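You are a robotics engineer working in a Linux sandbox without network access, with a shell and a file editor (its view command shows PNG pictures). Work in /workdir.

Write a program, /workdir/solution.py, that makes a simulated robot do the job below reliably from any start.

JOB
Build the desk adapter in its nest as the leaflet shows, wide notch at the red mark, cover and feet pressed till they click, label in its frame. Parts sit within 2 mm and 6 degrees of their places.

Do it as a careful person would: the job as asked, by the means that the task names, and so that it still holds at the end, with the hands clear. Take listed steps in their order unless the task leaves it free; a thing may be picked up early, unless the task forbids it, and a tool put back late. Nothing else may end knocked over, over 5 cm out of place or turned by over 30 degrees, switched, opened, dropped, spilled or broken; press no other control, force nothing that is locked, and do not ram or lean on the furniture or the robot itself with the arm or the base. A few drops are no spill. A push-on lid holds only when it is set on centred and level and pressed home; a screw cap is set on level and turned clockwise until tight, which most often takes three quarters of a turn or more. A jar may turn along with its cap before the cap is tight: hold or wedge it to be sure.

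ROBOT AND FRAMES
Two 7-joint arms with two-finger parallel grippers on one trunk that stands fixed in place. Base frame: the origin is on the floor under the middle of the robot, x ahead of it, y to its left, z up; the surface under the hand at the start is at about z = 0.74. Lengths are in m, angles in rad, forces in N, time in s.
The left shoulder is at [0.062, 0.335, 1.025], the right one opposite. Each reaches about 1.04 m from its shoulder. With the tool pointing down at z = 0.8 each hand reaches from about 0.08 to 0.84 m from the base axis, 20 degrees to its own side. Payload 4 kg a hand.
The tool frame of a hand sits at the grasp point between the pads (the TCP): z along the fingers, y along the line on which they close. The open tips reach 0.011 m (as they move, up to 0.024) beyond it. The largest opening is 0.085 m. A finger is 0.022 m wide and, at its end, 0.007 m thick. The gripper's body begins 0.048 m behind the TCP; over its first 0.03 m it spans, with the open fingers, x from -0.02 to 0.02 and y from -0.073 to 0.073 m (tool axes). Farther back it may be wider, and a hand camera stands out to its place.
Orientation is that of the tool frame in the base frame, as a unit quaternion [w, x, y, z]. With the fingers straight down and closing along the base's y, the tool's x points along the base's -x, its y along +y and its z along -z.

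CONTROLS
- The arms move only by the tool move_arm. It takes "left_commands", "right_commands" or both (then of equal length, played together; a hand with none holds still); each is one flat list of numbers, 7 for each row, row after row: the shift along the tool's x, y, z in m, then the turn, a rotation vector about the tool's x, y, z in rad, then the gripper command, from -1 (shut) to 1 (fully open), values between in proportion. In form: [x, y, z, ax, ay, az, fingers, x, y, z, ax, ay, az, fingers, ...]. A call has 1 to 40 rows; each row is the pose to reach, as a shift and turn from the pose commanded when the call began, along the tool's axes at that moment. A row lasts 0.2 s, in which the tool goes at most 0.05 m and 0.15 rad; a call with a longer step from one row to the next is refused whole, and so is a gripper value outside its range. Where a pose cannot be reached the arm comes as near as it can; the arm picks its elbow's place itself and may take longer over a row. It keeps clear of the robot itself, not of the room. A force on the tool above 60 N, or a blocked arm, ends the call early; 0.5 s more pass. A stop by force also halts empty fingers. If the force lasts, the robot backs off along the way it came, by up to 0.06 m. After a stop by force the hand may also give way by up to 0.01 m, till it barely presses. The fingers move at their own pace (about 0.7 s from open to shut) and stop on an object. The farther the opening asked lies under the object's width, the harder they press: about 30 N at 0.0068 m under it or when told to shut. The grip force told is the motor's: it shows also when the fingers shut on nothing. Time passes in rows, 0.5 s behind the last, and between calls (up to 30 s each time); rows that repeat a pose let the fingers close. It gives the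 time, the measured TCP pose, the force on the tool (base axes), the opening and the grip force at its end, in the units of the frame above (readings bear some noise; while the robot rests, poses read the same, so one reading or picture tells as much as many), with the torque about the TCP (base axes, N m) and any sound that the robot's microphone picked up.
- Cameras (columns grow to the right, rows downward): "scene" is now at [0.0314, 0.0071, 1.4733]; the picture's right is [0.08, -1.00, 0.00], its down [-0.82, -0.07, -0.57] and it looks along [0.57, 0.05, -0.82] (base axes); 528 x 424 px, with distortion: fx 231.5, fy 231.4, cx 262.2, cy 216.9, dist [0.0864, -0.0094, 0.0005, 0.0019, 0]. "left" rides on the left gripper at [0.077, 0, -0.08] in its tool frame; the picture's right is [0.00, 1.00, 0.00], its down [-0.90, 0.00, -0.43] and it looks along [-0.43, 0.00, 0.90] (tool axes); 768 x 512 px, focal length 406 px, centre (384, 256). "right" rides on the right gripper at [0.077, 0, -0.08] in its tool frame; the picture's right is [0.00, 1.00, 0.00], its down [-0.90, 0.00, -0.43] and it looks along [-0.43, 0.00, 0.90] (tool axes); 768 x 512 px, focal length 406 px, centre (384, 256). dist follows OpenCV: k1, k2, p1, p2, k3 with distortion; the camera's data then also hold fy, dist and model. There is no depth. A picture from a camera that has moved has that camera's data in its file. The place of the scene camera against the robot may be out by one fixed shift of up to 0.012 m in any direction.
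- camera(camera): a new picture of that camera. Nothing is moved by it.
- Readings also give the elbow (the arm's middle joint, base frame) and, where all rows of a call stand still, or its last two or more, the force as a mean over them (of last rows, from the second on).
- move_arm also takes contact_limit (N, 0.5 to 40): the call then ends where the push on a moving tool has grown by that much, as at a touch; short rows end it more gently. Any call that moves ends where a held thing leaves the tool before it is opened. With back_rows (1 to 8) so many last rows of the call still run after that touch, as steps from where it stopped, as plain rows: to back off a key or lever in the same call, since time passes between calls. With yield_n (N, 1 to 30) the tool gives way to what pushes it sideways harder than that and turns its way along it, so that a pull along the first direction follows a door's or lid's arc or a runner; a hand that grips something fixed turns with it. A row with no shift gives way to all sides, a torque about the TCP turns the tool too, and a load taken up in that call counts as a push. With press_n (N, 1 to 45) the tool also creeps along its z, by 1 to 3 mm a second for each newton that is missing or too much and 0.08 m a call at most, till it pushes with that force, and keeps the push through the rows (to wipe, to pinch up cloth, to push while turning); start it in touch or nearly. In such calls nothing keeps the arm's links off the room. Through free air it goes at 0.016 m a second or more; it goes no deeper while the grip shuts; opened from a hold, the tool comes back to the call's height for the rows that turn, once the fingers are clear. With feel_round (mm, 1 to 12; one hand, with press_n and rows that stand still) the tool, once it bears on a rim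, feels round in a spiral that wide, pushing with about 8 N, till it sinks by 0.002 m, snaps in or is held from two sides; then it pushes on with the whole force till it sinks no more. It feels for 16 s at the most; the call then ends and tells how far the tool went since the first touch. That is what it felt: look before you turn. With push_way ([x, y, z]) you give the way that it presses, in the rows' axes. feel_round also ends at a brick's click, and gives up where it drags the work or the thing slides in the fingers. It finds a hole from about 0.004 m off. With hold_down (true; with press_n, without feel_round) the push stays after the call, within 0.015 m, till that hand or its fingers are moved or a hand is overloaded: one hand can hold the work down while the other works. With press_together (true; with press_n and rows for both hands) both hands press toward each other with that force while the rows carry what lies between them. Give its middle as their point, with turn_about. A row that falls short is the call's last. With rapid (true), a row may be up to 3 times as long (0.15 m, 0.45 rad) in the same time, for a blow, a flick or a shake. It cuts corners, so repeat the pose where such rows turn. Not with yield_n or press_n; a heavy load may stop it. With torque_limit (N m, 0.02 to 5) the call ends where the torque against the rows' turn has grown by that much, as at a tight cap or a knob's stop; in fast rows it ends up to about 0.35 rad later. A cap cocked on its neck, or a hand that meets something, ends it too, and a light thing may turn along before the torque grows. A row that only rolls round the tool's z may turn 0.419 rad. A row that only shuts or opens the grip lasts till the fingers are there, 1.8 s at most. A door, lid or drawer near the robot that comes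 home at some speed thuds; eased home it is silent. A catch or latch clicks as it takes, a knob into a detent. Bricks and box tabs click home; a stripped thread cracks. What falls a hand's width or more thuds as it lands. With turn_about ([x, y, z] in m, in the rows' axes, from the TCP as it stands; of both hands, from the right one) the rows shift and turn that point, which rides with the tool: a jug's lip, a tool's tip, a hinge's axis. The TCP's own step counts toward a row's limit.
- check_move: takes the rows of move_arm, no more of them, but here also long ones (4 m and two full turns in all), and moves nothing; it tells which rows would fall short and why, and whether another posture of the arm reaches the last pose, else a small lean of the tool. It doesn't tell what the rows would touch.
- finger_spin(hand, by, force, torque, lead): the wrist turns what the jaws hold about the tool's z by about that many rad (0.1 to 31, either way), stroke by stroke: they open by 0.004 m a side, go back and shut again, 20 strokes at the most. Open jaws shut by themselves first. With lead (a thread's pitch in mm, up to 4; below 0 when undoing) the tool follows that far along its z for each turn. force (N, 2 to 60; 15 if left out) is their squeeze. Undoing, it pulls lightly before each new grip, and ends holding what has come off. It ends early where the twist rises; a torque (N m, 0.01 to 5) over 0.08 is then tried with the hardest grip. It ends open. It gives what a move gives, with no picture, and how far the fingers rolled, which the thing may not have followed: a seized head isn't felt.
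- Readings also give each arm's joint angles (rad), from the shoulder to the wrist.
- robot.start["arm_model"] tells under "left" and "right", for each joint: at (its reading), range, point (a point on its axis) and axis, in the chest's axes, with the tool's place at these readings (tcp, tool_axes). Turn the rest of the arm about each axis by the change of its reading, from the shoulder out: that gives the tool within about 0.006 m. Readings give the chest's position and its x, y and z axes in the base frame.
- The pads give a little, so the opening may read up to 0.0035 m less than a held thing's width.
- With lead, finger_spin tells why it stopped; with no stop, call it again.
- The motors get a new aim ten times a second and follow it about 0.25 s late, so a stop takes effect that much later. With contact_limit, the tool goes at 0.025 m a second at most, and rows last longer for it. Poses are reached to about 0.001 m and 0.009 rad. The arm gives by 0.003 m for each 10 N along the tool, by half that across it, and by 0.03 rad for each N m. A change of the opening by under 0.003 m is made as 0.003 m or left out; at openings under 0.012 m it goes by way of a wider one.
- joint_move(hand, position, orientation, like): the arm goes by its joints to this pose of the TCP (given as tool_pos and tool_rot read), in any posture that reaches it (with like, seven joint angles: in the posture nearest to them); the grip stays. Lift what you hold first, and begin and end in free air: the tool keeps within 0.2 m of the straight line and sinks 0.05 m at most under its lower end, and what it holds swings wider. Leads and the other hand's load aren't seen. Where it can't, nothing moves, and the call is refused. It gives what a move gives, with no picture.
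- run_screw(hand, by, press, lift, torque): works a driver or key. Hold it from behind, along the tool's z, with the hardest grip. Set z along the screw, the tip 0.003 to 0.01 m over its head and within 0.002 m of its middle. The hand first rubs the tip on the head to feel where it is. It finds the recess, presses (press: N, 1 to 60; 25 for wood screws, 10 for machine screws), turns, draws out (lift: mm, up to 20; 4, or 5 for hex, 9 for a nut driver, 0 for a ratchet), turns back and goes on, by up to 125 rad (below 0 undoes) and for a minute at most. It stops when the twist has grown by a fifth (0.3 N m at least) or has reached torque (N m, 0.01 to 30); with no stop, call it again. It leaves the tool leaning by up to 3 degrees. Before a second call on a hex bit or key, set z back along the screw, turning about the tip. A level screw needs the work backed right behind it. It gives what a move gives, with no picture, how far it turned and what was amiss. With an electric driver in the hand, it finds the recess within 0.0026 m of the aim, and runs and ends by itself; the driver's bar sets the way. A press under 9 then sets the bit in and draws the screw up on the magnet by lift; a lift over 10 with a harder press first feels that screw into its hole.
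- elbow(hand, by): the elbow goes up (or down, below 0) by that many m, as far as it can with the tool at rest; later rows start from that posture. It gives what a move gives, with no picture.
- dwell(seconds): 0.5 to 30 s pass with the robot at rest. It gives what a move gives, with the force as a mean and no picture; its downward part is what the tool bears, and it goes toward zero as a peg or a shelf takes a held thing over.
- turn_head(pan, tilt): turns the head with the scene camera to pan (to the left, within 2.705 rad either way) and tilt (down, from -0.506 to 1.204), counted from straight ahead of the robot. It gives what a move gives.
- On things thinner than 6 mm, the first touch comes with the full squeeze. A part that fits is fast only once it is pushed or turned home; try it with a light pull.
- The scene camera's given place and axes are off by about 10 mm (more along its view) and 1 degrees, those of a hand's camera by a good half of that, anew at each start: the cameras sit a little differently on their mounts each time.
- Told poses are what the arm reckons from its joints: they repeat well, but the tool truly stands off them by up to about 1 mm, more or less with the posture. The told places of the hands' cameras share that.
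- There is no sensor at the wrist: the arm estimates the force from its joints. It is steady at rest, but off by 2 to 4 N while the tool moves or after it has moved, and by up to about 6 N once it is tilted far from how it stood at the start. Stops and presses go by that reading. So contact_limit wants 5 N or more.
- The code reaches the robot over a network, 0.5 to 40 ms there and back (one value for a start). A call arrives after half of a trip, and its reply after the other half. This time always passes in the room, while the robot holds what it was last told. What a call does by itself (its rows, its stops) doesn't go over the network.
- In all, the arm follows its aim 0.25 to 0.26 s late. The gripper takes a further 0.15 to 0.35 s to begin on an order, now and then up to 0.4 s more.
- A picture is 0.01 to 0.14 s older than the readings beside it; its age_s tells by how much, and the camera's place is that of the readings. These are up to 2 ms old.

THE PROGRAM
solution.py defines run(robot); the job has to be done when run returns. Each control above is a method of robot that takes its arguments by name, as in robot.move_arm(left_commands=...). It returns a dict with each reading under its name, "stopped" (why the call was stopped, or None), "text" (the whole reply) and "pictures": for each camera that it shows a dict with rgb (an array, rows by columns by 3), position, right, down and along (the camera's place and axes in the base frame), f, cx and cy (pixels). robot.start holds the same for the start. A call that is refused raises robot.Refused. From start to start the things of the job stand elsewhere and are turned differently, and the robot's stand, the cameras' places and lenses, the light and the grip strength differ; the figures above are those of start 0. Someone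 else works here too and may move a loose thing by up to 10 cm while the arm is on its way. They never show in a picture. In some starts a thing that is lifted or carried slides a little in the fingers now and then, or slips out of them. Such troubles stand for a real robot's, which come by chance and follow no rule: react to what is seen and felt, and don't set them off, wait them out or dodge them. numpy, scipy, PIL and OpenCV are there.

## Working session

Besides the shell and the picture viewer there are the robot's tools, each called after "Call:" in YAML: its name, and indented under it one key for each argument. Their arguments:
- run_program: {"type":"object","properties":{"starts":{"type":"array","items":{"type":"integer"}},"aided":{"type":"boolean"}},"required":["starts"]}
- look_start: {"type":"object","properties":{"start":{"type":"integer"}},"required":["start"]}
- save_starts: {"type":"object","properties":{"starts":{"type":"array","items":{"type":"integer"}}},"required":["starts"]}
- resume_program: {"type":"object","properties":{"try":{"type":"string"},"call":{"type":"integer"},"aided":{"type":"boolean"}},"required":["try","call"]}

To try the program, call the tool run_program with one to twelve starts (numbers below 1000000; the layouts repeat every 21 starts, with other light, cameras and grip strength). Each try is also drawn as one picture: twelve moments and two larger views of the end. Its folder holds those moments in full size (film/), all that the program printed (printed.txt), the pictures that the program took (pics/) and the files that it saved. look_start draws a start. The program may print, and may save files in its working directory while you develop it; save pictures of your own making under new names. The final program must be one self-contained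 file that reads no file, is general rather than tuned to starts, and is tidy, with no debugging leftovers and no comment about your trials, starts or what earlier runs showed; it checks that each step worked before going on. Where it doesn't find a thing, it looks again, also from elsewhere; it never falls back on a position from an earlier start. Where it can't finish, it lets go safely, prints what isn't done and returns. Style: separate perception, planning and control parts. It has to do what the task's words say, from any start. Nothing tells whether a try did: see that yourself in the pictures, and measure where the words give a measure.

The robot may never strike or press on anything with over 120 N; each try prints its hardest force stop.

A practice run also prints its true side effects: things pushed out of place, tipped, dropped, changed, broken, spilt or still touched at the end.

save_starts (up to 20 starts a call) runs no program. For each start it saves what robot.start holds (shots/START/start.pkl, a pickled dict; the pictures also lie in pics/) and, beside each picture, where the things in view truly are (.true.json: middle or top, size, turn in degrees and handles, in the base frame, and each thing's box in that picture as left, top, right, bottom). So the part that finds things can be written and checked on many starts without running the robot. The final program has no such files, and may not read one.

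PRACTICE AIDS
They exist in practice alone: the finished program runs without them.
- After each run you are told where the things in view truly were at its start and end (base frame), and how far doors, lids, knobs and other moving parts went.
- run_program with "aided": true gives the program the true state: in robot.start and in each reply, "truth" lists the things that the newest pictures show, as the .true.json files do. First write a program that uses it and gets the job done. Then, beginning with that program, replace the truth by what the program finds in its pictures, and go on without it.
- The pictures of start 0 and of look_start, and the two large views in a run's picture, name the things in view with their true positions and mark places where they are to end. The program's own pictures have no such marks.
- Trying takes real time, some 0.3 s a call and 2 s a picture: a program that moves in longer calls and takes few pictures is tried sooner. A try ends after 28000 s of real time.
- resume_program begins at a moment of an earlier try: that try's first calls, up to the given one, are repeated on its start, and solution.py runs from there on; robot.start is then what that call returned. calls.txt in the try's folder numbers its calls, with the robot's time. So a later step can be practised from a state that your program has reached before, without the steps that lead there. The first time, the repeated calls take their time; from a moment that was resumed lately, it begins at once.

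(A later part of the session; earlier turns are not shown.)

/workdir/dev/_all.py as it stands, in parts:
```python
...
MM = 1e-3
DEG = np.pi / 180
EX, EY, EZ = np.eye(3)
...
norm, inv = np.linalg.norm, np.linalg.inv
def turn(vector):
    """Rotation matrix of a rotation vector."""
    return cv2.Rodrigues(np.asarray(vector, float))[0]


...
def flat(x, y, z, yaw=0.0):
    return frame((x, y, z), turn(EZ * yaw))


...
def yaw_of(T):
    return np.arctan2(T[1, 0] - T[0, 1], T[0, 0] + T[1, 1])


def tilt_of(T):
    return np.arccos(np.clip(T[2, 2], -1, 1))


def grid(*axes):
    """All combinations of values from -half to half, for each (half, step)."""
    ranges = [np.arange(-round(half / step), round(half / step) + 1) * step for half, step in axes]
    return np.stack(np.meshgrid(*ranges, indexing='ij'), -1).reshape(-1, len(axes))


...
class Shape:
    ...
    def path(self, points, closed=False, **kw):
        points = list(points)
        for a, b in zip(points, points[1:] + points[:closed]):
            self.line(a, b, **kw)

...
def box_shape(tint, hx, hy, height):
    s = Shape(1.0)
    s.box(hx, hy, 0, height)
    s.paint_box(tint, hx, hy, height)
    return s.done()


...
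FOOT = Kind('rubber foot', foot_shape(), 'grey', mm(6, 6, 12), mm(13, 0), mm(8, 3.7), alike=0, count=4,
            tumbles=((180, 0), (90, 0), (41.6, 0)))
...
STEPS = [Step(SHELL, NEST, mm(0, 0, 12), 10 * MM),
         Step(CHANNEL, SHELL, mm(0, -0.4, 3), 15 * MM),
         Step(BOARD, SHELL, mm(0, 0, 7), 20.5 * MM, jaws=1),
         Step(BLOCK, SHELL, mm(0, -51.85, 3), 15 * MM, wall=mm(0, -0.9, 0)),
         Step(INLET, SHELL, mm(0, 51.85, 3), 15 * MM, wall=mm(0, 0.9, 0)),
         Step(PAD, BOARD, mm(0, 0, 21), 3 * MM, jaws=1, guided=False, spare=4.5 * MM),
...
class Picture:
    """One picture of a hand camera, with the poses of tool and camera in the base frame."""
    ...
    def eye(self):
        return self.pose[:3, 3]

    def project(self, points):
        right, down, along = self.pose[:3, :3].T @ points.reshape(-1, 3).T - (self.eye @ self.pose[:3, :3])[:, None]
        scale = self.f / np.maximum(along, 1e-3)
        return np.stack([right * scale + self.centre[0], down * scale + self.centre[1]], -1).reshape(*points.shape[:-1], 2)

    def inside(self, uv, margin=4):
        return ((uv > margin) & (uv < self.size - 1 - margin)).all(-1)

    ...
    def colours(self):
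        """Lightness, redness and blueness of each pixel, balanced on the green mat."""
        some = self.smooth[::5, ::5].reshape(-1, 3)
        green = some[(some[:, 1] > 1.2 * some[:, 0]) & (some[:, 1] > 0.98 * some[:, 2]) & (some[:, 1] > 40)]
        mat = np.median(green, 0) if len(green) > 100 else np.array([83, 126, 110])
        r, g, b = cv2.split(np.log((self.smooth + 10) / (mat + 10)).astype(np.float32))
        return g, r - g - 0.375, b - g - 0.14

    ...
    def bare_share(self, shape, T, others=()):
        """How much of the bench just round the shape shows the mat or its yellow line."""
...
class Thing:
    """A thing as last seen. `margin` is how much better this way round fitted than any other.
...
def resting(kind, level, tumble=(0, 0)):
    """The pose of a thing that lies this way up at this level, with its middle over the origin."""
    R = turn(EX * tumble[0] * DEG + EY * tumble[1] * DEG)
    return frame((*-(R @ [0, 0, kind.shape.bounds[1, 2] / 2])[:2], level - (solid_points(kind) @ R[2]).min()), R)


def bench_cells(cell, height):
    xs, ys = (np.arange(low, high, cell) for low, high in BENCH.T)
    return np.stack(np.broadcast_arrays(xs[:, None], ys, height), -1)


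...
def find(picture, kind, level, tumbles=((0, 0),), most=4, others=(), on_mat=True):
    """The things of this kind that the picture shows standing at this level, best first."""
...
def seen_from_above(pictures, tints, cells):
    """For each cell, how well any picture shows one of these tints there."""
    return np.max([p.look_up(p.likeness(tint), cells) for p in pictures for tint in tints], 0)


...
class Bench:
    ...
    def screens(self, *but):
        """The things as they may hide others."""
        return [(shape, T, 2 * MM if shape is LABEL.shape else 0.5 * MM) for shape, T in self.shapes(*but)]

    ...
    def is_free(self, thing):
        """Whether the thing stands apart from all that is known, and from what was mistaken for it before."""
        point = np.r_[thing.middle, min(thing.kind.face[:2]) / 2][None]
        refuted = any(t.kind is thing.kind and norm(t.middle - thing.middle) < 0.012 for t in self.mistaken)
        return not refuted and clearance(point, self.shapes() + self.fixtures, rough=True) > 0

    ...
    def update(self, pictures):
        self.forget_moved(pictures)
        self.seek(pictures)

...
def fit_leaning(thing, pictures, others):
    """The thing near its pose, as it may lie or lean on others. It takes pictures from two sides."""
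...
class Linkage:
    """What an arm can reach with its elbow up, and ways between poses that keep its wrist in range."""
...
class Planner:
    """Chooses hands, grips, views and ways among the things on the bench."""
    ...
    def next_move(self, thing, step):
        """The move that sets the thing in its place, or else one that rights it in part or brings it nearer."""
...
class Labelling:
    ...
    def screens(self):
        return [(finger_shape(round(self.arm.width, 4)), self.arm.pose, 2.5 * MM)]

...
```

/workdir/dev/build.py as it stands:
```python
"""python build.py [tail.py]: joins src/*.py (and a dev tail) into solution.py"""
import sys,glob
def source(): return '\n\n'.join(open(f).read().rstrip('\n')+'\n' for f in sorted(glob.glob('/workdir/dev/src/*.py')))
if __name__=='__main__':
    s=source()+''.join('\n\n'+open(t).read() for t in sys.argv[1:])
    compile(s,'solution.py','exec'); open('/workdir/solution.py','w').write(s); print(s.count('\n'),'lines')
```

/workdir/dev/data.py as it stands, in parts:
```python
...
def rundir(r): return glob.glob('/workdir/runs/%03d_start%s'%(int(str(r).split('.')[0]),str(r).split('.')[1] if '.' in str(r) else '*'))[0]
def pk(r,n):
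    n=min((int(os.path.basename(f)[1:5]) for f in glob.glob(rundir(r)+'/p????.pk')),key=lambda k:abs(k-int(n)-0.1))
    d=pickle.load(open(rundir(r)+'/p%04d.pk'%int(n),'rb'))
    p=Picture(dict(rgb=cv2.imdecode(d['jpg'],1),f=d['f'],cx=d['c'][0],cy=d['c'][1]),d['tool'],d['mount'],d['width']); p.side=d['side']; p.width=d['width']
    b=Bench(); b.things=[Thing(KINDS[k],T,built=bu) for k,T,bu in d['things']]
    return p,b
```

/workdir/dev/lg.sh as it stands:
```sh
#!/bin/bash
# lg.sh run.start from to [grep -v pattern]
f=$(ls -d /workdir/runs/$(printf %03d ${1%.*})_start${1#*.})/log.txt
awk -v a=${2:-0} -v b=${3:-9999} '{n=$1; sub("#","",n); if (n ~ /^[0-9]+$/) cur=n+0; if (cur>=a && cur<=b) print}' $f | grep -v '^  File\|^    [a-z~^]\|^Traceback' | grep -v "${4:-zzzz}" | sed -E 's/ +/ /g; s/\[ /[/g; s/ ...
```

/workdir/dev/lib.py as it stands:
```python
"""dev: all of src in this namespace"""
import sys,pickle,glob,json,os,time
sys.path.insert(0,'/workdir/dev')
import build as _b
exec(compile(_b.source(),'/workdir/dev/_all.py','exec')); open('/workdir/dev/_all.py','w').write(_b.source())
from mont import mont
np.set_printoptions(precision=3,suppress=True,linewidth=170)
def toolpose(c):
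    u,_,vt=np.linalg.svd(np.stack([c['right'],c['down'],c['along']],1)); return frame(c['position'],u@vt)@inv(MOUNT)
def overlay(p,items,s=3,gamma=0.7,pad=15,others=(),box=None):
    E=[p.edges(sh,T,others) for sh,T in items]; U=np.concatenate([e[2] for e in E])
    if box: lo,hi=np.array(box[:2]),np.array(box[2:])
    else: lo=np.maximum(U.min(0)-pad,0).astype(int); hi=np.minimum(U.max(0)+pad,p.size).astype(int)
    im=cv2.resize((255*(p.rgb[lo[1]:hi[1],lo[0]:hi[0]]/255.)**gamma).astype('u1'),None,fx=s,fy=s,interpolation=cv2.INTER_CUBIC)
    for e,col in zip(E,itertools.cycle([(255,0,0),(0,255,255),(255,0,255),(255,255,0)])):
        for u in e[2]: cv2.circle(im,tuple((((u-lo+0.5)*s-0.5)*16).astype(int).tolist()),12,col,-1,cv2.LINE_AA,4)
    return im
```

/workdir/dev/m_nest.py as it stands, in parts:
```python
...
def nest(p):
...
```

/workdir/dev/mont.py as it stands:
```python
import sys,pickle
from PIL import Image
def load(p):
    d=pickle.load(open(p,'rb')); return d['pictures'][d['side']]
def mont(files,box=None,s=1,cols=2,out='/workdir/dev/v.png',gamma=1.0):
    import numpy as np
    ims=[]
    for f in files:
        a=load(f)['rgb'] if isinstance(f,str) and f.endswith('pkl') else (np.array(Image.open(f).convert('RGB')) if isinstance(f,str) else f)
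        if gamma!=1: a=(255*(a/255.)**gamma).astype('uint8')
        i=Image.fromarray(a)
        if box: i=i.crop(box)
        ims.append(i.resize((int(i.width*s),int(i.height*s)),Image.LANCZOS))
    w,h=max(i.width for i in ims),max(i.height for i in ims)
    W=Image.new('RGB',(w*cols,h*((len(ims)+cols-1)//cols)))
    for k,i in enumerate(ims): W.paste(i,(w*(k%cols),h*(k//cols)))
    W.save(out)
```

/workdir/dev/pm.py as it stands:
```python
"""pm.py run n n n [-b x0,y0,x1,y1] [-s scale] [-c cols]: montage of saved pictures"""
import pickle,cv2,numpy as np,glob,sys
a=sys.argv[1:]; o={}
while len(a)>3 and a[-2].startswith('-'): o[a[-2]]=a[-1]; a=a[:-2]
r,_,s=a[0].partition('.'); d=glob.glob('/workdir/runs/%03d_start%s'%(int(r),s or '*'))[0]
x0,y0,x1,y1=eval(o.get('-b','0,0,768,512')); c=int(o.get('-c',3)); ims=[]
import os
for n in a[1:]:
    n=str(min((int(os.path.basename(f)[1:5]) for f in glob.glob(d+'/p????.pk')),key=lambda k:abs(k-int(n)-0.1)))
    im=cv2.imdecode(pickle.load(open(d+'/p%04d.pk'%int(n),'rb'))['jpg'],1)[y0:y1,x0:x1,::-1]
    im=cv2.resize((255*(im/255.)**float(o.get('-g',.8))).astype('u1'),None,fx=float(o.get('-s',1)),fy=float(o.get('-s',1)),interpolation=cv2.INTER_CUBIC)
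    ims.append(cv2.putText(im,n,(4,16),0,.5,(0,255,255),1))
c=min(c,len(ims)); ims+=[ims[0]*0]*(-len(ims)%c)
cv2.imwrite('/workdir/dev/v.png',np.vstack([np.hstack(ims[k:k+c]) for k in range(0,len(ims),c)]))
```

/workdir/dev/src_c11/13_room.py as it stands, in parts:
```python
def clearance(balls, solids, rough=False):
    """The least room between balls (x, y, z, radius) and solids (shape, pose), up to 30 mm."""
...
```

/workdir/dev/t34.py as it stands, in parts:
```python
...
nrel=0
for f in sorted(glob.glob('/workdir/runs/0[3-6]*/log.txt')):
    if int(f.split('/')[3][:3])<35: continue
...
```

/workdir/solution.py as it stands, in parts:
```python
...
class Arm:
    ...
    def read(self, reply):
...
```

```bash
cd /workdir/dev; W=190 ./lg.sh 61.200 185 300 'miss\|inspect' | cut -c1-190 | head -60; python pm.py 61.200 320 328 -c 2
```

```text
 185 282 set_in True click True
 187 283 === STEP 8 rubber foot
 189 287 close True foot [725.5 198.7 740.1] y2 t0 s0.8 m0.12
 189 287 plan ('left', 'final', 'lean -0/0 roll -0 head 0 open 16')
 193 292 probe True F [0.6 -1.2 0.5] end [0.2 0.2 -0.8]
 195 293 held m0.6 [-0.2 -0.1 0.2 -0.0 0.1 0.] marks 85
 196 294 pick True w 12.8 foot [724.7 198.7 755.7] y2 t0 s0.8 m0.12
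 198 298 SLID m0.6 [-0.2 0.1 2.2 -0.0 0.3 0.] marks 79
 201 302 probe True F [-1.6 0. 3.9] end [0.6 -0.1 2.1]
 #203 {'press_n': 25} heard: snap
 206 308 set_in True click True
 208 310 === STEP 9 rubber foot
 213 324 close True foot [782.3 413.6 740.0] y1 t0 s0.8 m0.07
 213 324 plan ('left', 'final', 'lean 8/8 roll -0 head 113 open 16')
 217 332 probe True F [-1.1 0. 0.9] end [-0.0 0.1 0.4]
 219 333 held m0.4 [-0.1 -0.0 -0.1 -0.0 0.1 -0.] marks 56
 220 335 pick True w 12.8 foot [782.7 414.3 756.0] y-93 t0 s0.8 m0.07
 225 342 probe True F [-1.5 -0.4 3.7] end [-0.0 -0.2 2.8]
 #227 {'press_n': 25} heard: snap
 230 349 set_in True click True
 232 351 === STEP 10 rubber foot
 235 354 close True foot [670.8 393.4 740.0] y1 t0 s0.9 m0.13
 235 354 plan ('left', 'final', 'lean -0/-0 roll -0 head 0 open 16')
 240 366 probe True F [-2. -0.8 0.7] end [-0.0 0.0 0.9]
 242 368 held m0.5 [-0.3 -0.0 0.1 -0.0 0.1 0.] marks 84
 243 369 pick True w 12.4 foot [670.9 392.8 755.0] y134 t0 s0.9 m0.13
 248 377 probe True F [-0.9 0.3 5.] end [0.6 0.3 2.2]
 251 380 SLID m0.6 [-0.2 -0.0 -1.4 0.0 0.2 -0.] marks 68
 254 385 set_in True click False
 #261 {'contact_limit': 6}  touch
 261 394 probe False F [-0.7 0. 1.7] end [0.2 -0.6 6.0]
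 #262 {'press_n': 35} heard: snap
 263 398 PRESS True
 265 400 === STEP 11 rubber foot
 267 402 close True foot [596.6 215.8 752.1] y-43 t180 s0.8 m0.05
 267 402 plan ('left', 'relay', 'lean 50/-40 roll -0 head -135 open 16')
 #272 {'contact_limit': 7}  touch
 272 419 probe False F [-1.5 -1.1 1.8] end [-0.3 0.7 3.4]
 274 421 held m0.5 [-0.1 0.0 -0.2 0. 0.1 0.] marks 41
 275 423 pick True w 12.1 foot [595.9 215.4 767.4] y-121 t180 s0.8 m0.05
 #277 {}  the held thing left the tool
 277 426 SLIP foot [522.2 91.6 833.6] y130 t136 s0.8 m0.05
 282 433 ABOUT 
 296 466 survey nest [611.0 134.9 740.4] y-90 t0 s0.8 m0.22; feeder [554.6 416.1 738.8] y-74 t0 s0.8 m0.30
```

View /workdir/runs/061_start200/film.png

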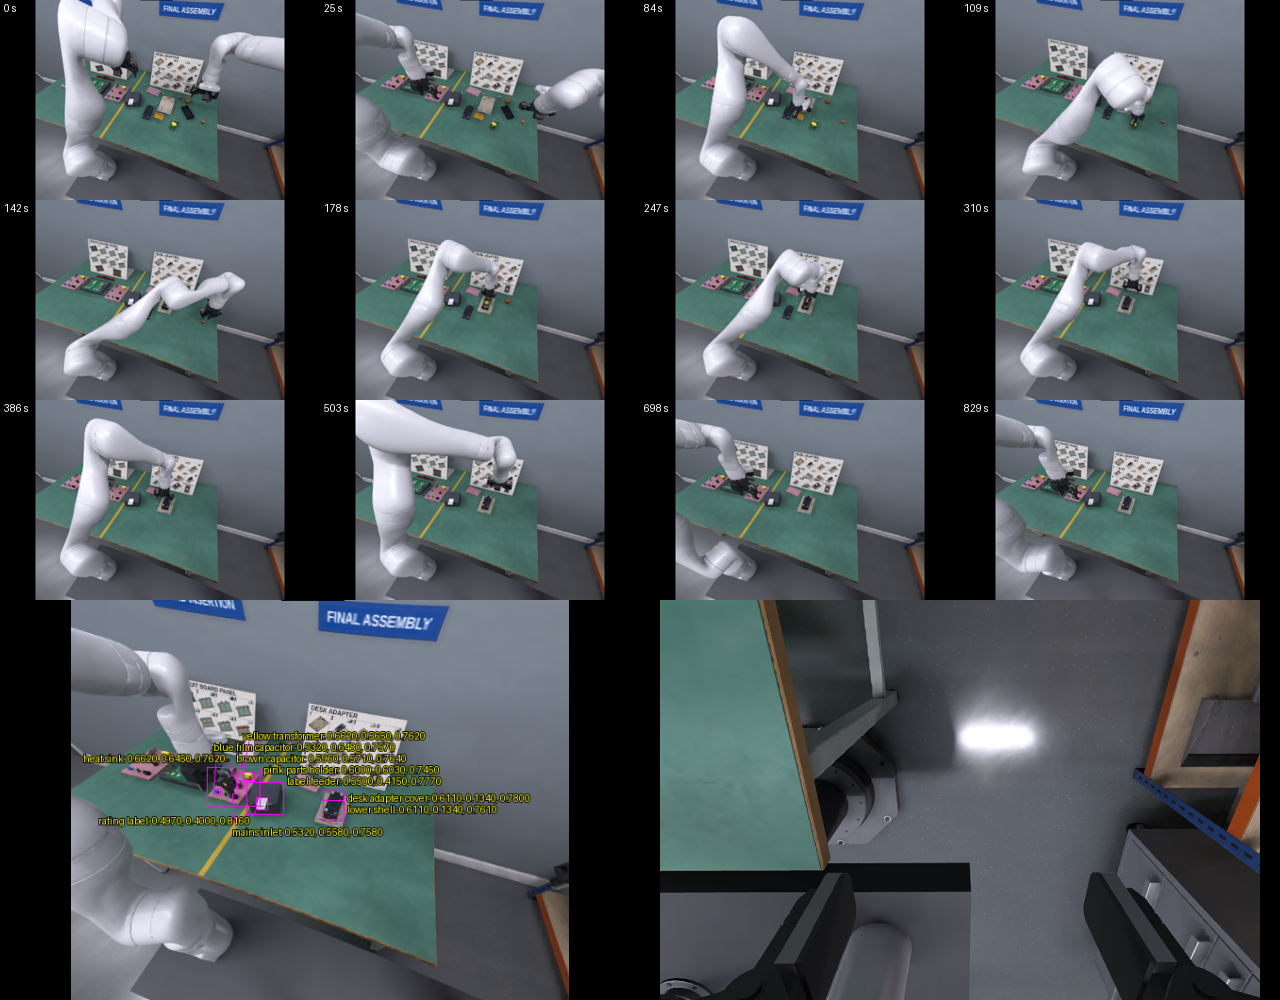

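```bash
cd /workdir/dev; python pm.py 61.200 280 282 299 301 -c 2; cat /workdir/runs/061_start200/printed.txt; grep -n "27[5-9] \|28[0-2] " /workdir/runs/061_start200/calls.txt | head -10
```

```text
real 1296 todo 2 Stopped: the rubber foot was not found. Not done: rubber foot, label. slips 1 aside 0 about 8 surveys 7
275:275 422.8 s move_arm
276:276 424.8 s move_arm
277:277 426.0 s move_arm
278:278 427.7 s move_arm
279:279 429.1 s move_arm
280:280 429.1 s camera
281:281 432.6 s move_arm
282:282 432.7 s camera
```

View /workdir/dev/v.png

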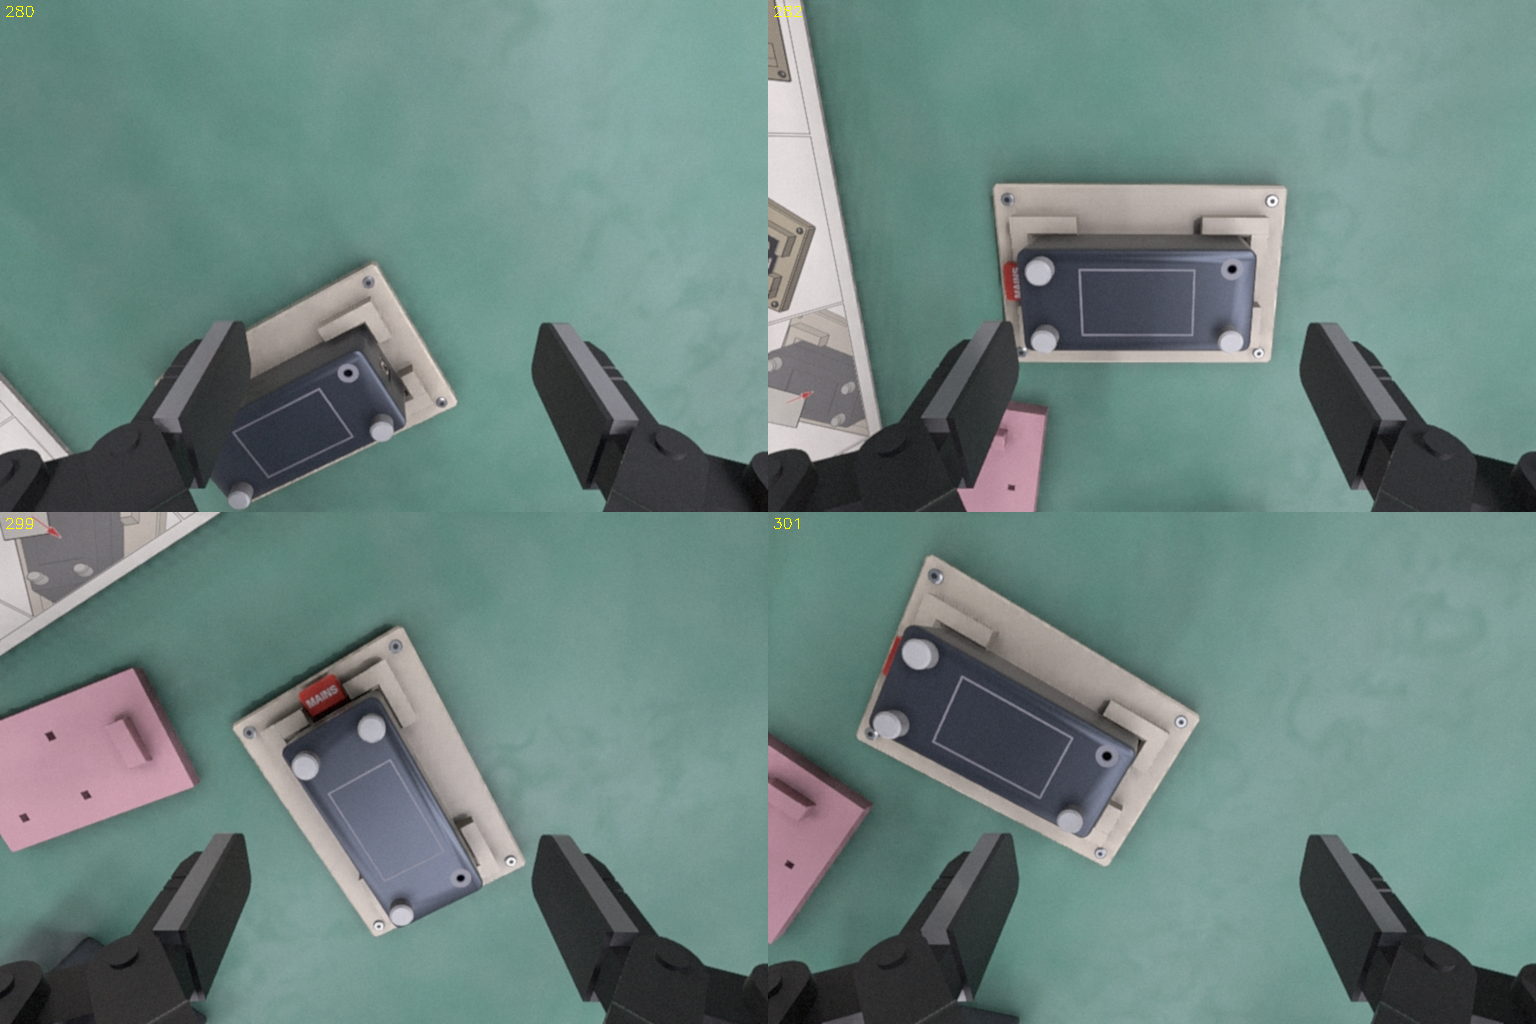

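```bash
cd /workdir/dev; python pm.py 61.200 284 286 288 292 294 296 303 305 307 310 312 -c 4 -s 0.6; ls /workdir/runs/061_start200/film /workdir/runs/061_start200/pics | head -30
```

```text
/workdir/runs/061_start200/film:
00_0s.png
01_25s.png
02_84s.png
03_109s.png
04_142s.png
05_178s.png
06_247s.png
07_310s.png
08_386s.png
09_503s.png
10_698s.png
11_829s.png

/workdir/runs/061_start200/pics:
000_left.json
000_left.png
000_right.json
000_right.png
000_scene.json
000_scene.png
007_left.json
007_left.png
009_left.json
009_left.png
011_left.json
011_left.png
015_right.json
015_right.png
018_right.json
```

View /workdir/dev/v.png

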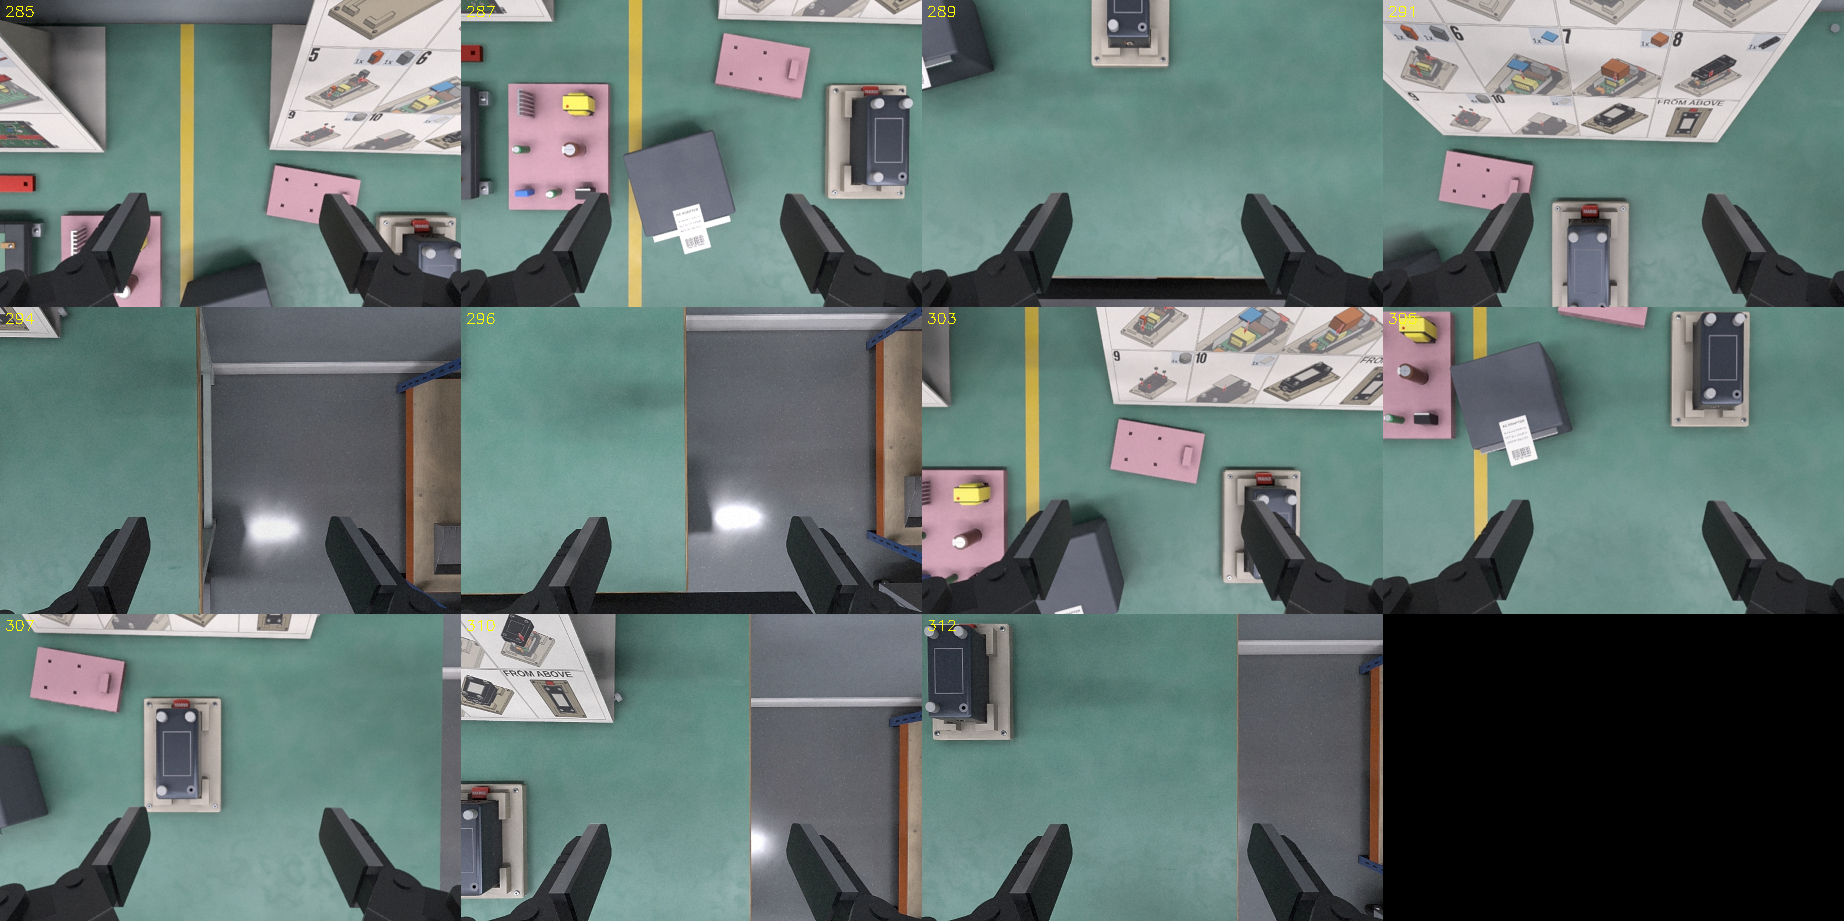

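```bash
cd /workdir/dev; cat > t36.py <<'EOF'
from data import *
np.set_printoptions(precision=2,suppress=True,linewidth=150)
def ground(p,uv,z=0.746):
    d=p.pose[:3,:3]@np.r_[(np.array(uv)-p.centre)/p.f,1]; return p.eye+d*(z-p.eye[2])/d[2]
p,b=pk('61.200',291); print(ground(p,((1835-1383)/.6,27/.6)))
p,b=pk('61.200',310); X=ground(p,((618-461)/.6,(697-614)/.6)); print(X)
ns=sorted(int(os.path.basename(f)[1:5]) for f in glob.glob(rundir('61.200')+'/p????.pk')); ims=[]
for n in ns:
    if n<276: continue
    p,b=pk('61.200',n); uv=p.project(X[None])[0]
    if p.inside(uv,5):
        im=cv2.getRectSubPix(p.rgb,(100,100),tuple(map(float,uv)))[...,::-1]; im=cv2.resize(im,None,fx=2.4,fy=2.4,interpolation=cv2.INTER_CUBIC)
        ims.append(cv2.putText(im,str(n),(4,16),0,.5,(0,0,255),1))
ims+=[ims[0]*0]*(-len(ims)%6); cv2.imwrite('v.png',np.vstack([np.hstack(ims[k:k+6]) for k in range(0,len(ims),6)]))
d=pickle.load(open('/workdir/runs/061_start200/snap11.pk','rb'))
for bd,T in d['fix']: print(bd.ravel(),T[:3,3],yaw_of(T)/DEG)
EOF
python t36.py
```

```text
[ 0.97 -0.24  0.75]
[ 0.83 -0.07  0.75]
[-0.01 -0.22  0.    0.01  0.22  0.32] [0.79 0.15 0.74] -1.1459155902616465
[-0.1  -0.22  0.    0.1   0.22  0.01] [0.89 0.15 0.74] -1.1459155902616465
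[-0.07 -0.04  0.    0.07  0.04  0.01] [0.72 0.29 0.74] 80.53770446777344
[-0.1  -0.04  0.    0.1   0.04  0.04] [0.6  0.56 0.74] 0.0
```

View /workdir/dev/v.png

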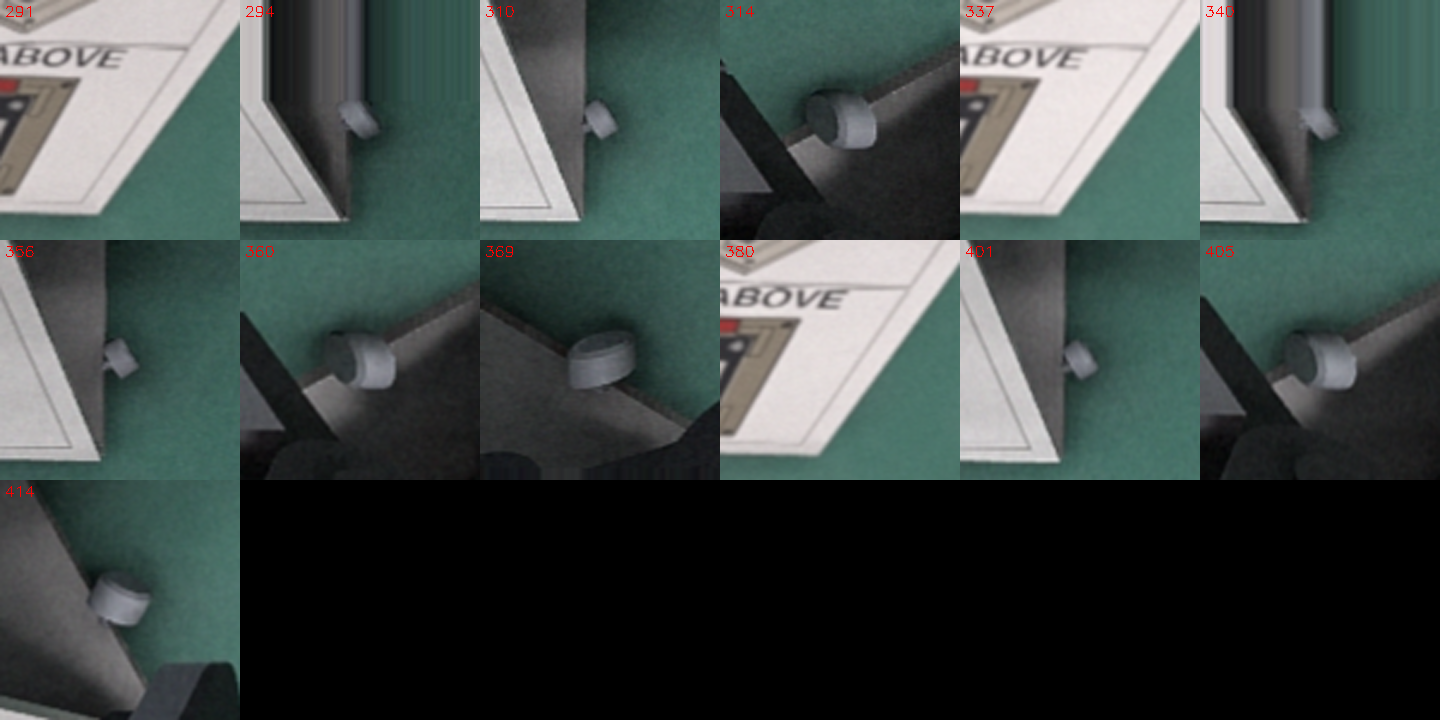

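```bash
cd /workdir/dev; cat > t37.py <<'EOF'
import glob,re,numpy as np
n=0;cnt={}
for f in sorted(glob.glob('/workdir/runs/0[3-6]*/log.txt')):
    r=int(f.split('/')[3][:3]); L=open(f).read().split('\n')
    drop='_drop' in open(f.replace('log.txt','solution.py')).read() or 'DROP' in open(f).read()
    n+=not drop and any('STEP 0' in l for l in L)
    for i,l in enumerate(L):
        m=re.search(r'(\d+) +(\d+) SLIP (\w+) \[(.*?)\]',l)
        if m:
            a=np.array(m[4].split(),float); cnt[m[3]]=cnt.get(m[3],0)+(not drop)
            nx=next((x for x in (re.search(r'(\d+) close True %s \[(.*?)\] y\S+ (t\d+)'%m[3],k) for k in L[i:]) if x),None)
            if m[3]=='foot': print(f.split('/')[3],'D'*drop,m[1],a.round(),nx and (np.array(nx[2].split(),float)-a).round(),nx and nx[3],nx and int(nx[1])-int(m[2]))
print(n,cnt)
EOF
python t37.py
```

```text
031_start42 D 281 [577. 147. 801.] [-45. 137. -49.] t180 15
031_start42 D 395 [548.  57. 801.] [   2. -170.  -55.] t90 17
031_start53 D 325 [670. 176. 801.] [ 55.  23. -61.] t0 10
031_start53 D 377 [464. -25. 787.] [-79. -41. -46.] t42 18
031_start53 D 437 [560. 116. 804.] [  0.   0. -16.] t1 25
031_start56 D 238 [636. 146. 803.] [ -0.  -0. -13.] t0 29
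031_start56 D 296 [565. 128. 815.] [ -1.   1. -24.] t1 23
031_start88 D 557 [505.  43. 793.] [-26. -17. -41.] t180 11
031_start88 D 573 [466.  15. 791.] [ -7.  -8. -39.] t180 36
031_start88 D 602 [460.   7. 764.] [  3.  -1. -24.] t0 10
033_start109 D 305 [466. -10. 794.] [ 26.   0. -42.] t180 13
033_start60 D 284 [710.  67. 791.] [-0. -2. -3.] t1 47
035_start81 D 302 [674. 152. 750.] [110. 195. -10.] t0 8
035_start92 D 235 [730. 134. 799.] [-401.  232.  -59.] t0 8
035_start93 D 276 [431. 208. 788.] [  1.   4. -41.] t90 11
035_start96 D 547 [445. 175. 754.] [ 5. 37. -2.] t180 11
035_start96 D 563 [460.  46. 787.] [  1.  29. -46.] t42 16
035_start98 D 332 [613. 202. 796.] [ -0.  -1. -56.] t0 14
036_start119 D 268 [372. 149. 747.] [ 2.  1. -6.] t42 11
058_start171 D 657 [547.  34. 799.] [-83. -39. -58.] t42 11
060_start200 D 322 [456. -26. 783.] [-74.  -1. -30.] t180 13
061_start200 D 277 [522.  92. 834.] None None None
061_start203 D 268 [615. 242. 788.] [-12.  17. -42.] t90 12
0 {'board': 0, 'inlet': 0, 'foot': 0, 'shell': 0, 'channel': 0, 'pad': 0, 'can': 0, 'block': 0, 'cover': 0}
```

```bash
cd /workdir/dev; cat > t38.py <<'EOF'
from data import *
np.set_printoptions(precision=2,suppress=True,linewidth=150)
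s=pickle.load(open('/workdir/shots/171/start.pkl','rb'))
d=pickle.load(open('/workdir/runs/061_start200/snap11.pk','rb')); s.update(d['start'])
th=lambda t:'%s y%.0f t%.0f s%.2f'%(t.middle*1e3,yaw_of(t.T)/DEG,tilt_of(t.T)/DEG,t.score)
X=np.array([.828,-.072,.746])
for n in (310,356,401,314,369,414):
    p,b=pk('61.200',n); b.fixtures=[(box_shape('pink',*(bd[1]*1e3)),T) for bd,T in d['fix']]
    uv=p.project(X[None])[0]; 
    best=min(((i,j) for i in range(-8,9) for j in range(-8,9)),key=lambda ij:-p.colours[1][int(uv[1])+ij[0],int(uv[0])+ij[1]]*0-p.colours[0][int(uv[1])+ij[0],int(uv[0])+ij[1]])
    print(n,'col',[round(float(c[int(uv[1])+best[0],int(uv[0])+best[1]]),2) for c in p.colours],[round(float(c[int(uv[1]),int(uv[0])+25]),2) for c in p.colours])
    for t in find(p,FOOT,.74,[(0,0),*FOOT.tumbles],6,b.screens(),False):
        if norm(t.middle-X)<0.03: print('   ',th(t),b.is_free(t),p.bare_share(FOOT.shape,t.T))
ps=[pk('61.200',n)[0] for n in (314,369,414)]
f=fit_leaning(Thing(FOOT,flat(*X[:2],0,-2.2)@resting(FOOT,.74,(41.6,0))),ps,[]); t=Thing(FOOT,f.T); print(th(t),f.match,t.bottom)
b.bare=d['bare']; b.things=[x for x in b.things if x.kind is not FOOT or x.built]+[t]
pl=Planner(b,{k:Linkage(s,k) for k in('left','right')}); t0=time.time(); m=pl.next_move(t,STEPS[-1]); print(m and (type(m).__name__,m.side),time.time()-t0)
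print(clearance(np.r_[t.middle,0][None],b.fixtures))
EOF
python t38.py; cat src/13_room.py
```

```text
310 col [0.11, -0.03, -0.01] [-0.15, -0.41, -0.15]
    [825.04 -66.09 746.45] y34 t90 s0.82 False 0.7
356 col [0.07, -0.03, -0.01] [-0.2, -0.43, -0.15]
    [825.6  -66.31 746.45] y31 t90 s0.76 False 0.70831
401 col [0.17, -0.05, -0.02] [-0.15, -0.41, -0.15]
    [824.96 -65.84 746.46] y36 t90 s0.77 False 0.7
314 col [0.11, 0.0, -0.07] [-0.18, 0.0, -0.05]
    [824.27 -67.89 746.53] y29 t90 s0.85 False 0.9079739
369 col [-0.04, -0.01, -0.01] [-0.43, -0.29, -0.11]
414 col [0.24, -0.02, -0.01] [-0.1, -0.34, -0.13]
    [825.56 -66.72 746.45] y29 t90 s0.77 False 0.8328976
    [845.4  -60.1  746.01] y0 t0 s0.45 False 0.6509804
    [839.05 -53.71 746.48] y-49 t90 s0.44 False 0.31127453
[826.86 -66.45 744.57] y-125 t49 s1.00 0.5744402757175853 0.7383160064718407
None 6.569883584976196
0.0
def clearance(balls, solids, rough=False):
    """The least room between balls (x, y, z, radius) and solids (shape, pose), up to 30 mm."""
    least = 30 * MM
    for shape, T in solids:
        local = (balls[:, :3] - T[:3, 3]) @ T[:3, :3]
        room = norm(local - np.clip(local, *shape.bounds), axis=1) - balls[:, 3]
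        near = room < least
        if near.any() and len(shape.boxes) > 1 and not rough:
            local = local[near, None]
            room = norm(local - np.clip(local, shape.boxes[:, 0], shape.boxes[:, 1]), axis=2) - balls[near, 3:]
        least = min(least, room.min())
    return least


def balls_at(T, balls):
    return np.c_[carry(T, balls[:, :3]), balls[:, 3]]


@lru_cache(64)
def hand_balls(width):
    """Balls along the outline of the hand at this opening, in the tool frame."""
    w, end = width / MM / 2, tip_beyond(width) / MM + 1
    pad = [(11, end - 37), (11, end - 5.1), (9.5, end - 1.5), (5.8, end), (0, end)]
    chains = [([(x, w + depth, z) for x, z in pad], 0, 3) for depth in (0.2, 3.4, 6.8)]
    chains += [([(0, w + 11, end - 16), (5, w + 11, end - 16), (5, w + 11, end - 37)], 3, 5),
               ([(8, w + 11, end - 40), (8, w + 26, end - 59), (8, 57 + w / 7, -70 - w / 2)], 9, 8),
               ([(14, w + 7, end - 52), (14, 13, -84)], 9, 8)]
    balls = [(sx * x, sy * y, z, radius) for path, radius, spacing in chains for a, b in zip(path, path[1:])
             for x, y, z in np.linspace(a, b, int(norm(np.subtract(a, b)) / spacing) + 2) for sx, sy in QUADRANTS]
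    balls += [(77, y, -92, 30) for y in (-12, 12)] + [(50, 0, z, 45) for z in (-150, -200)]
    balls += [(0, 0, z, 50) for z in range(-120, -340, -30)]
    return np.unique(np.round(balls, 3), axis=0) * MM


@lru_cache(16)
def shape_balls(shape):
    """Points all through the box that holds a shape."""
    axes = [np.linspace(low, high, int((high - low) / (10 * MM)) + 2) for low, high in shape.bounds.T]
    return np.array(list(itertools.product(*axes, [0.0])))
```

```bash
cd /workdir/dev; cat > t39.py <<'EOF'
from data import *
import lib
np.set_printoptions(precision=1,suppress=True,linewidth=150)
def line_of(pictures,level=.74):
    cells = bench_cells(2 * MM, level + 4 * MM)
    mat, white = (seen_from_above(pictures, tints, cells) > 0.5 for tints in (['mat'], ['white', 'beige']))
    edge = cells[2:-3][mat[:-5] & white[5:]]
    best = np.zeros((0, 3)), None
    for yaw in grid((0.4, 0.01))[:, 0] if len(edge) else ():
        local = edge @ turn(EZ * yaw)
        counts, bins = np.histogram(local[:, 0], np.arange(0, 1.2, 4 * MM))
        line = local[abs(local[:, 0] - bins[counts.argmax()] - 2 * MM) < 5 * MM]
        best = max(best, (line, yaw), key=lambda pair: len(pair[0]))
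    return best
for r in sorted(glob.glob('/workdir/runs/06*'))+sorted(glob.glob('/workdir/runs/058*')):
    d=pickle.load(open(r+'/snap00.pk','rb')); ps=[]
    for f in sorted(glob.glob(r+'/p*.pk')):
        if int(os.path.basename(f)[1:5])<=d['n']:
            q=pickle.load(open(f,'rb')); ps.append(Picture(dict(rgb=cv2.imdecode(q['jpg'],1),f=q['f'],cx=q['c'][0],cy=q['c'][1]),q['tool'],d['arms'][q['side']]['mount'],q['width']))
    line,yaw=line_of(ps); nest=[T for n,T,*_ in d['things'] if n=='nest'][0]
    print(r[-12:],len(line),round(yaw/DEG,1),round(line[:,0].mean()*1e3,1),np.percentile(line[:,1],[0,.5,2,98,99.5,100])*1e3,nest[:2,3]*1e3)
EOF
python t39.py
```

```text
060_start171 1042 -0.6 846.1 [-73.5 -71.1 -63.5 340.5 346.5 350.5] [660.4  85.5]
060_start193 1138 0.6 794.0 [-142.  -138.  -130.5  582.1  590.1  592.1] [610.3  84.6]
060_start197 1008 -1.1 789.8 [-24.2 -22.2 -16.1 402.  409.9 416. ] [610.5 136.6]
060_start198 1081 -0.6 802.0 [-118.  -114.  -108.   306.   312.1  316.1] [611.8  84.5]
060_start200 1044 -1.1 789.9 [-48.2 -44.3 -38.2 373.9 379.9 384. ] [610.6 134.6]
060_start201 1080 -1.7 790.1 [-28.2 -23.5 -16.3 397.9 405.1 410. ] [610.5 135. ]
061_start200 1067 -1.1 790.0 [-48.2 -44.3 -38.2 373.8 379.9 384. ] [610.8 134.7]
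061_start202 1233 -0.6 833.9 [-173.6 -169.7 -160.4  599.1  606.4  608.4] [659.5  34.5]
061_start203 1031 2.3 793.9 [-62.  -59.5 -51.9 358.6 366.1 370.4] [609.9 134.4]
061_start207 950 0.6 841.4 [-126.5 -123.  -116.5  579.6  589.6  591.6] [659.9  84.7]
061_start208 1058 1.1 834.1 [-202.8 -198.8 -192.8  213.4  219.4  221.4] [660.4  35.4]
061_start209 1218 0.0 794.0 [-238. -234. -226.  584.  596.  600.] [610.  -15.9]
058_start162 1095 0.0 785.9 [-110. -106. -100.  590.  598.  600.] [610.3  85. ]
058_start163 1064 -0.6 837.7 [-237.6 -233.7 -225.7  598.4  606.4  608.4] [660.7  35.9]
058_start168 1061 4.0 798.1 [-80.3 -75.5 -67.9 343.  349.1 352.7] [610.1  84.4]
058_start171 1041 -1.1 842.0 [-63.3 -61.3 -55.2 347.3 354.5 357. ] [660.   85.2]
058_start178 1136 -0.6 790.0 [-276.1 -270.8 -262.1  589.9  602.6  607.9] [610.8 -14.3]
058_start185 1128 -0.6 833.9 [-145.7 -143.7 -135.6  600.4  606.4  608.4] [660.2  34.9]
```

```bash
cd /workdir/runs; for d in 058* 060* 061*; do echo "$d: $(awk '/=== LABEL/{f=1} f&&/L pin|inspect/' $d/log.txt | sed -E 's/^ *[0-9]+ +[0-9]+ //; s/ F \[.*//; s/ free.*//; s/ +/ /g' | tr '\n' '|')"; done; awk '/=== LABEL/{f=1} f' 061_start203/log.txt | cut -c1-150 | grep -v '#'
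```

```text
058_start162: L pin [0.24 0.72 0.54]|inspect True [-0.26 0.31 0.03 -0. -0. -1.59] m0.99|
058_start163: L pin [-0.57 1.53 -0.12]|L pin [-0.23 0.49 0.24]|inspect True [-0.64 0.01 -0.03 0.01 -0. -2.47] m0.99|
058_start168: L pin [-0.31 -0.21 0.24]|inspect True [-0.65 -0.73 0.07 -0.01 -0.01 -1.58] m0.99|
058_start171: L pin [ 0.21 1.15 -1.17]|L pin [-0.02 0.76 0.41]|inspect True [-0.25 0.68 -0.07 0.01 -0. -0.4 ] m0.98|
058_start178: L pin [-1.23 0.51 5.09]|L pin [-0.15 0.02 -1.32]|inspect True [-0.15 0. -0.05 0.01 -0. -1.59] m0.99|
058_start185: L pin [0.07 0.72 0.33]|inspect True [ 0.38 1.2 0.08 -0.01 -0. 0.23] m0.99|
060_start171: L pin [-0.13 0.42 -1.52]|inspect True [-0.07 0.64 -0.09 0.02 -0. -1.61] m0.98|
060_start193: L pin [-0.16 0.21 0.15]|inspect True [ 0.34 0.53 -0.09 0.01 0.01 0.02] m0.99|
060_start197: L pin [-0.48 0.25 -0.34]|inspect True [-0.27 -0.22 -0.11 0.01 -0. -1.66] m0.98|
060_start198: L pin [ 0.14 -0.04 0.7 ]|inspect True [-0.42 -0.57 -0.06 0.01 -0.01 -1.87] m0.98|
060_start200: 
060_start201: L pin [-0.14 0.54 0.78]|inspect True [-0.36 0.51 -0.03 -0. 0. -0.14] m0.99|
061_start200: 
061_start202: L pin [ 0.86 0.16 -0.22]|L pin [-0.45 -0.3 -1.35]|inspect True [-0.42 -0.18 0.15 -0.02 -0.01 -2.06] m0.97|
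061_start203: L pin [-0.43 -0.14 -0.86]|inspect False [ 0.06 3.5 8.08 2.76 -3.8 -0.98] m0.69|inspect True [ 1.49 -0.86 -0.29 -0.9 -1.44 -2.69] m0.82|
061_start207: L pin [-0.8 0.7 0.14]|L pin [0.31 0.54 0.2 ]|inspect True [ 0.62 0.71 -0.15 0.02 0. -0.02] m0.97|
061_start208: L pin [0.24 0.36 0.2 ]|inspect True [-0.17 0.06 0.1 -0.01 -0.01 -1.29] m0.98|
061_start209: L pin [0.02 1. 0.43]|L pin [-0.29 0.14 0.4 ]|inspect True [-0.86 -0.15 -0.04 0. -0. -2.26] m0.99|
 381   561 === LABEL
 383   564 close True feeder [555.86 436.59 739.26] y-76 t0 s0.88 m0.31
 385   574  UNFOLD True right [0.756, 1.056, -0.003, 1.529, 0.794, -1.155, 1.189]
 389   582  probe True F [2.7 0.5 3.9] end [ 0.16  0.21 -0.07]
 391   584  probe True F [ 1.2 -0.7  3.6] end [0.35 0.48 0.34]
 394   588 L take True [459.44 411.77 826.32] [-0.09 -0.79  0.   -0.03  0.01 -0.1 ]
 403   601  probe True F [ 2.  -1.   4.8] end [1.21 0.45 0.43]
 403   601 L down True lead [0. 0. 0.] at [-0.67 -0.26 -0.93 -0.14  0.11  0.18]
 405   605  probe False F [-1.1 -0.4 -1.1] end [ 0.19 -0.41  9.24]
 407   607 L pin [-0.43 -0.14 -0.86] F [-3.  -0.2  9.2]
 412   614 L peel True
 416   628  UNFOLD True right [-0.38, 0.14, -0.017, 1.881, -0.002, 1.119, 0.368]
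 419   635  probe False F [-1.2  0.7  0.9] end [0.62 0.42 5.84]
 421   638 PRESS False
 424   642  probe False F [-1.7 -0.3  0.4] end [-1.17  0.19  2.01]
 426   646 PRESS False
 429   651  probe False F [-0.9  0.3  0.7] end [0.62 0.27 2.58]
 431   654 PRESS False
 433   656 inspect False [ 0.06  3.5   8.08  2.76 -3.8  -0.98] m0.69 free [-0.14  4.22 10.38  4.89 -4.28 -0.61] m0.70 tint 0.98/25
 435   659 inspect True [ 1.49 -0.86 -0.29 -0.9  -1.44 -2.69] m0.82 free [ 1.22 -1.62 -0.86 -0.01 -3.37 -0.16] m0.88 tint 1.00/15
```

```bash
cd /workdir/dev; python pm.py 61.203 407 411 433 435 -c 2 -b 150,100,650,512 -s 1.5
```

```text
(no output)
```

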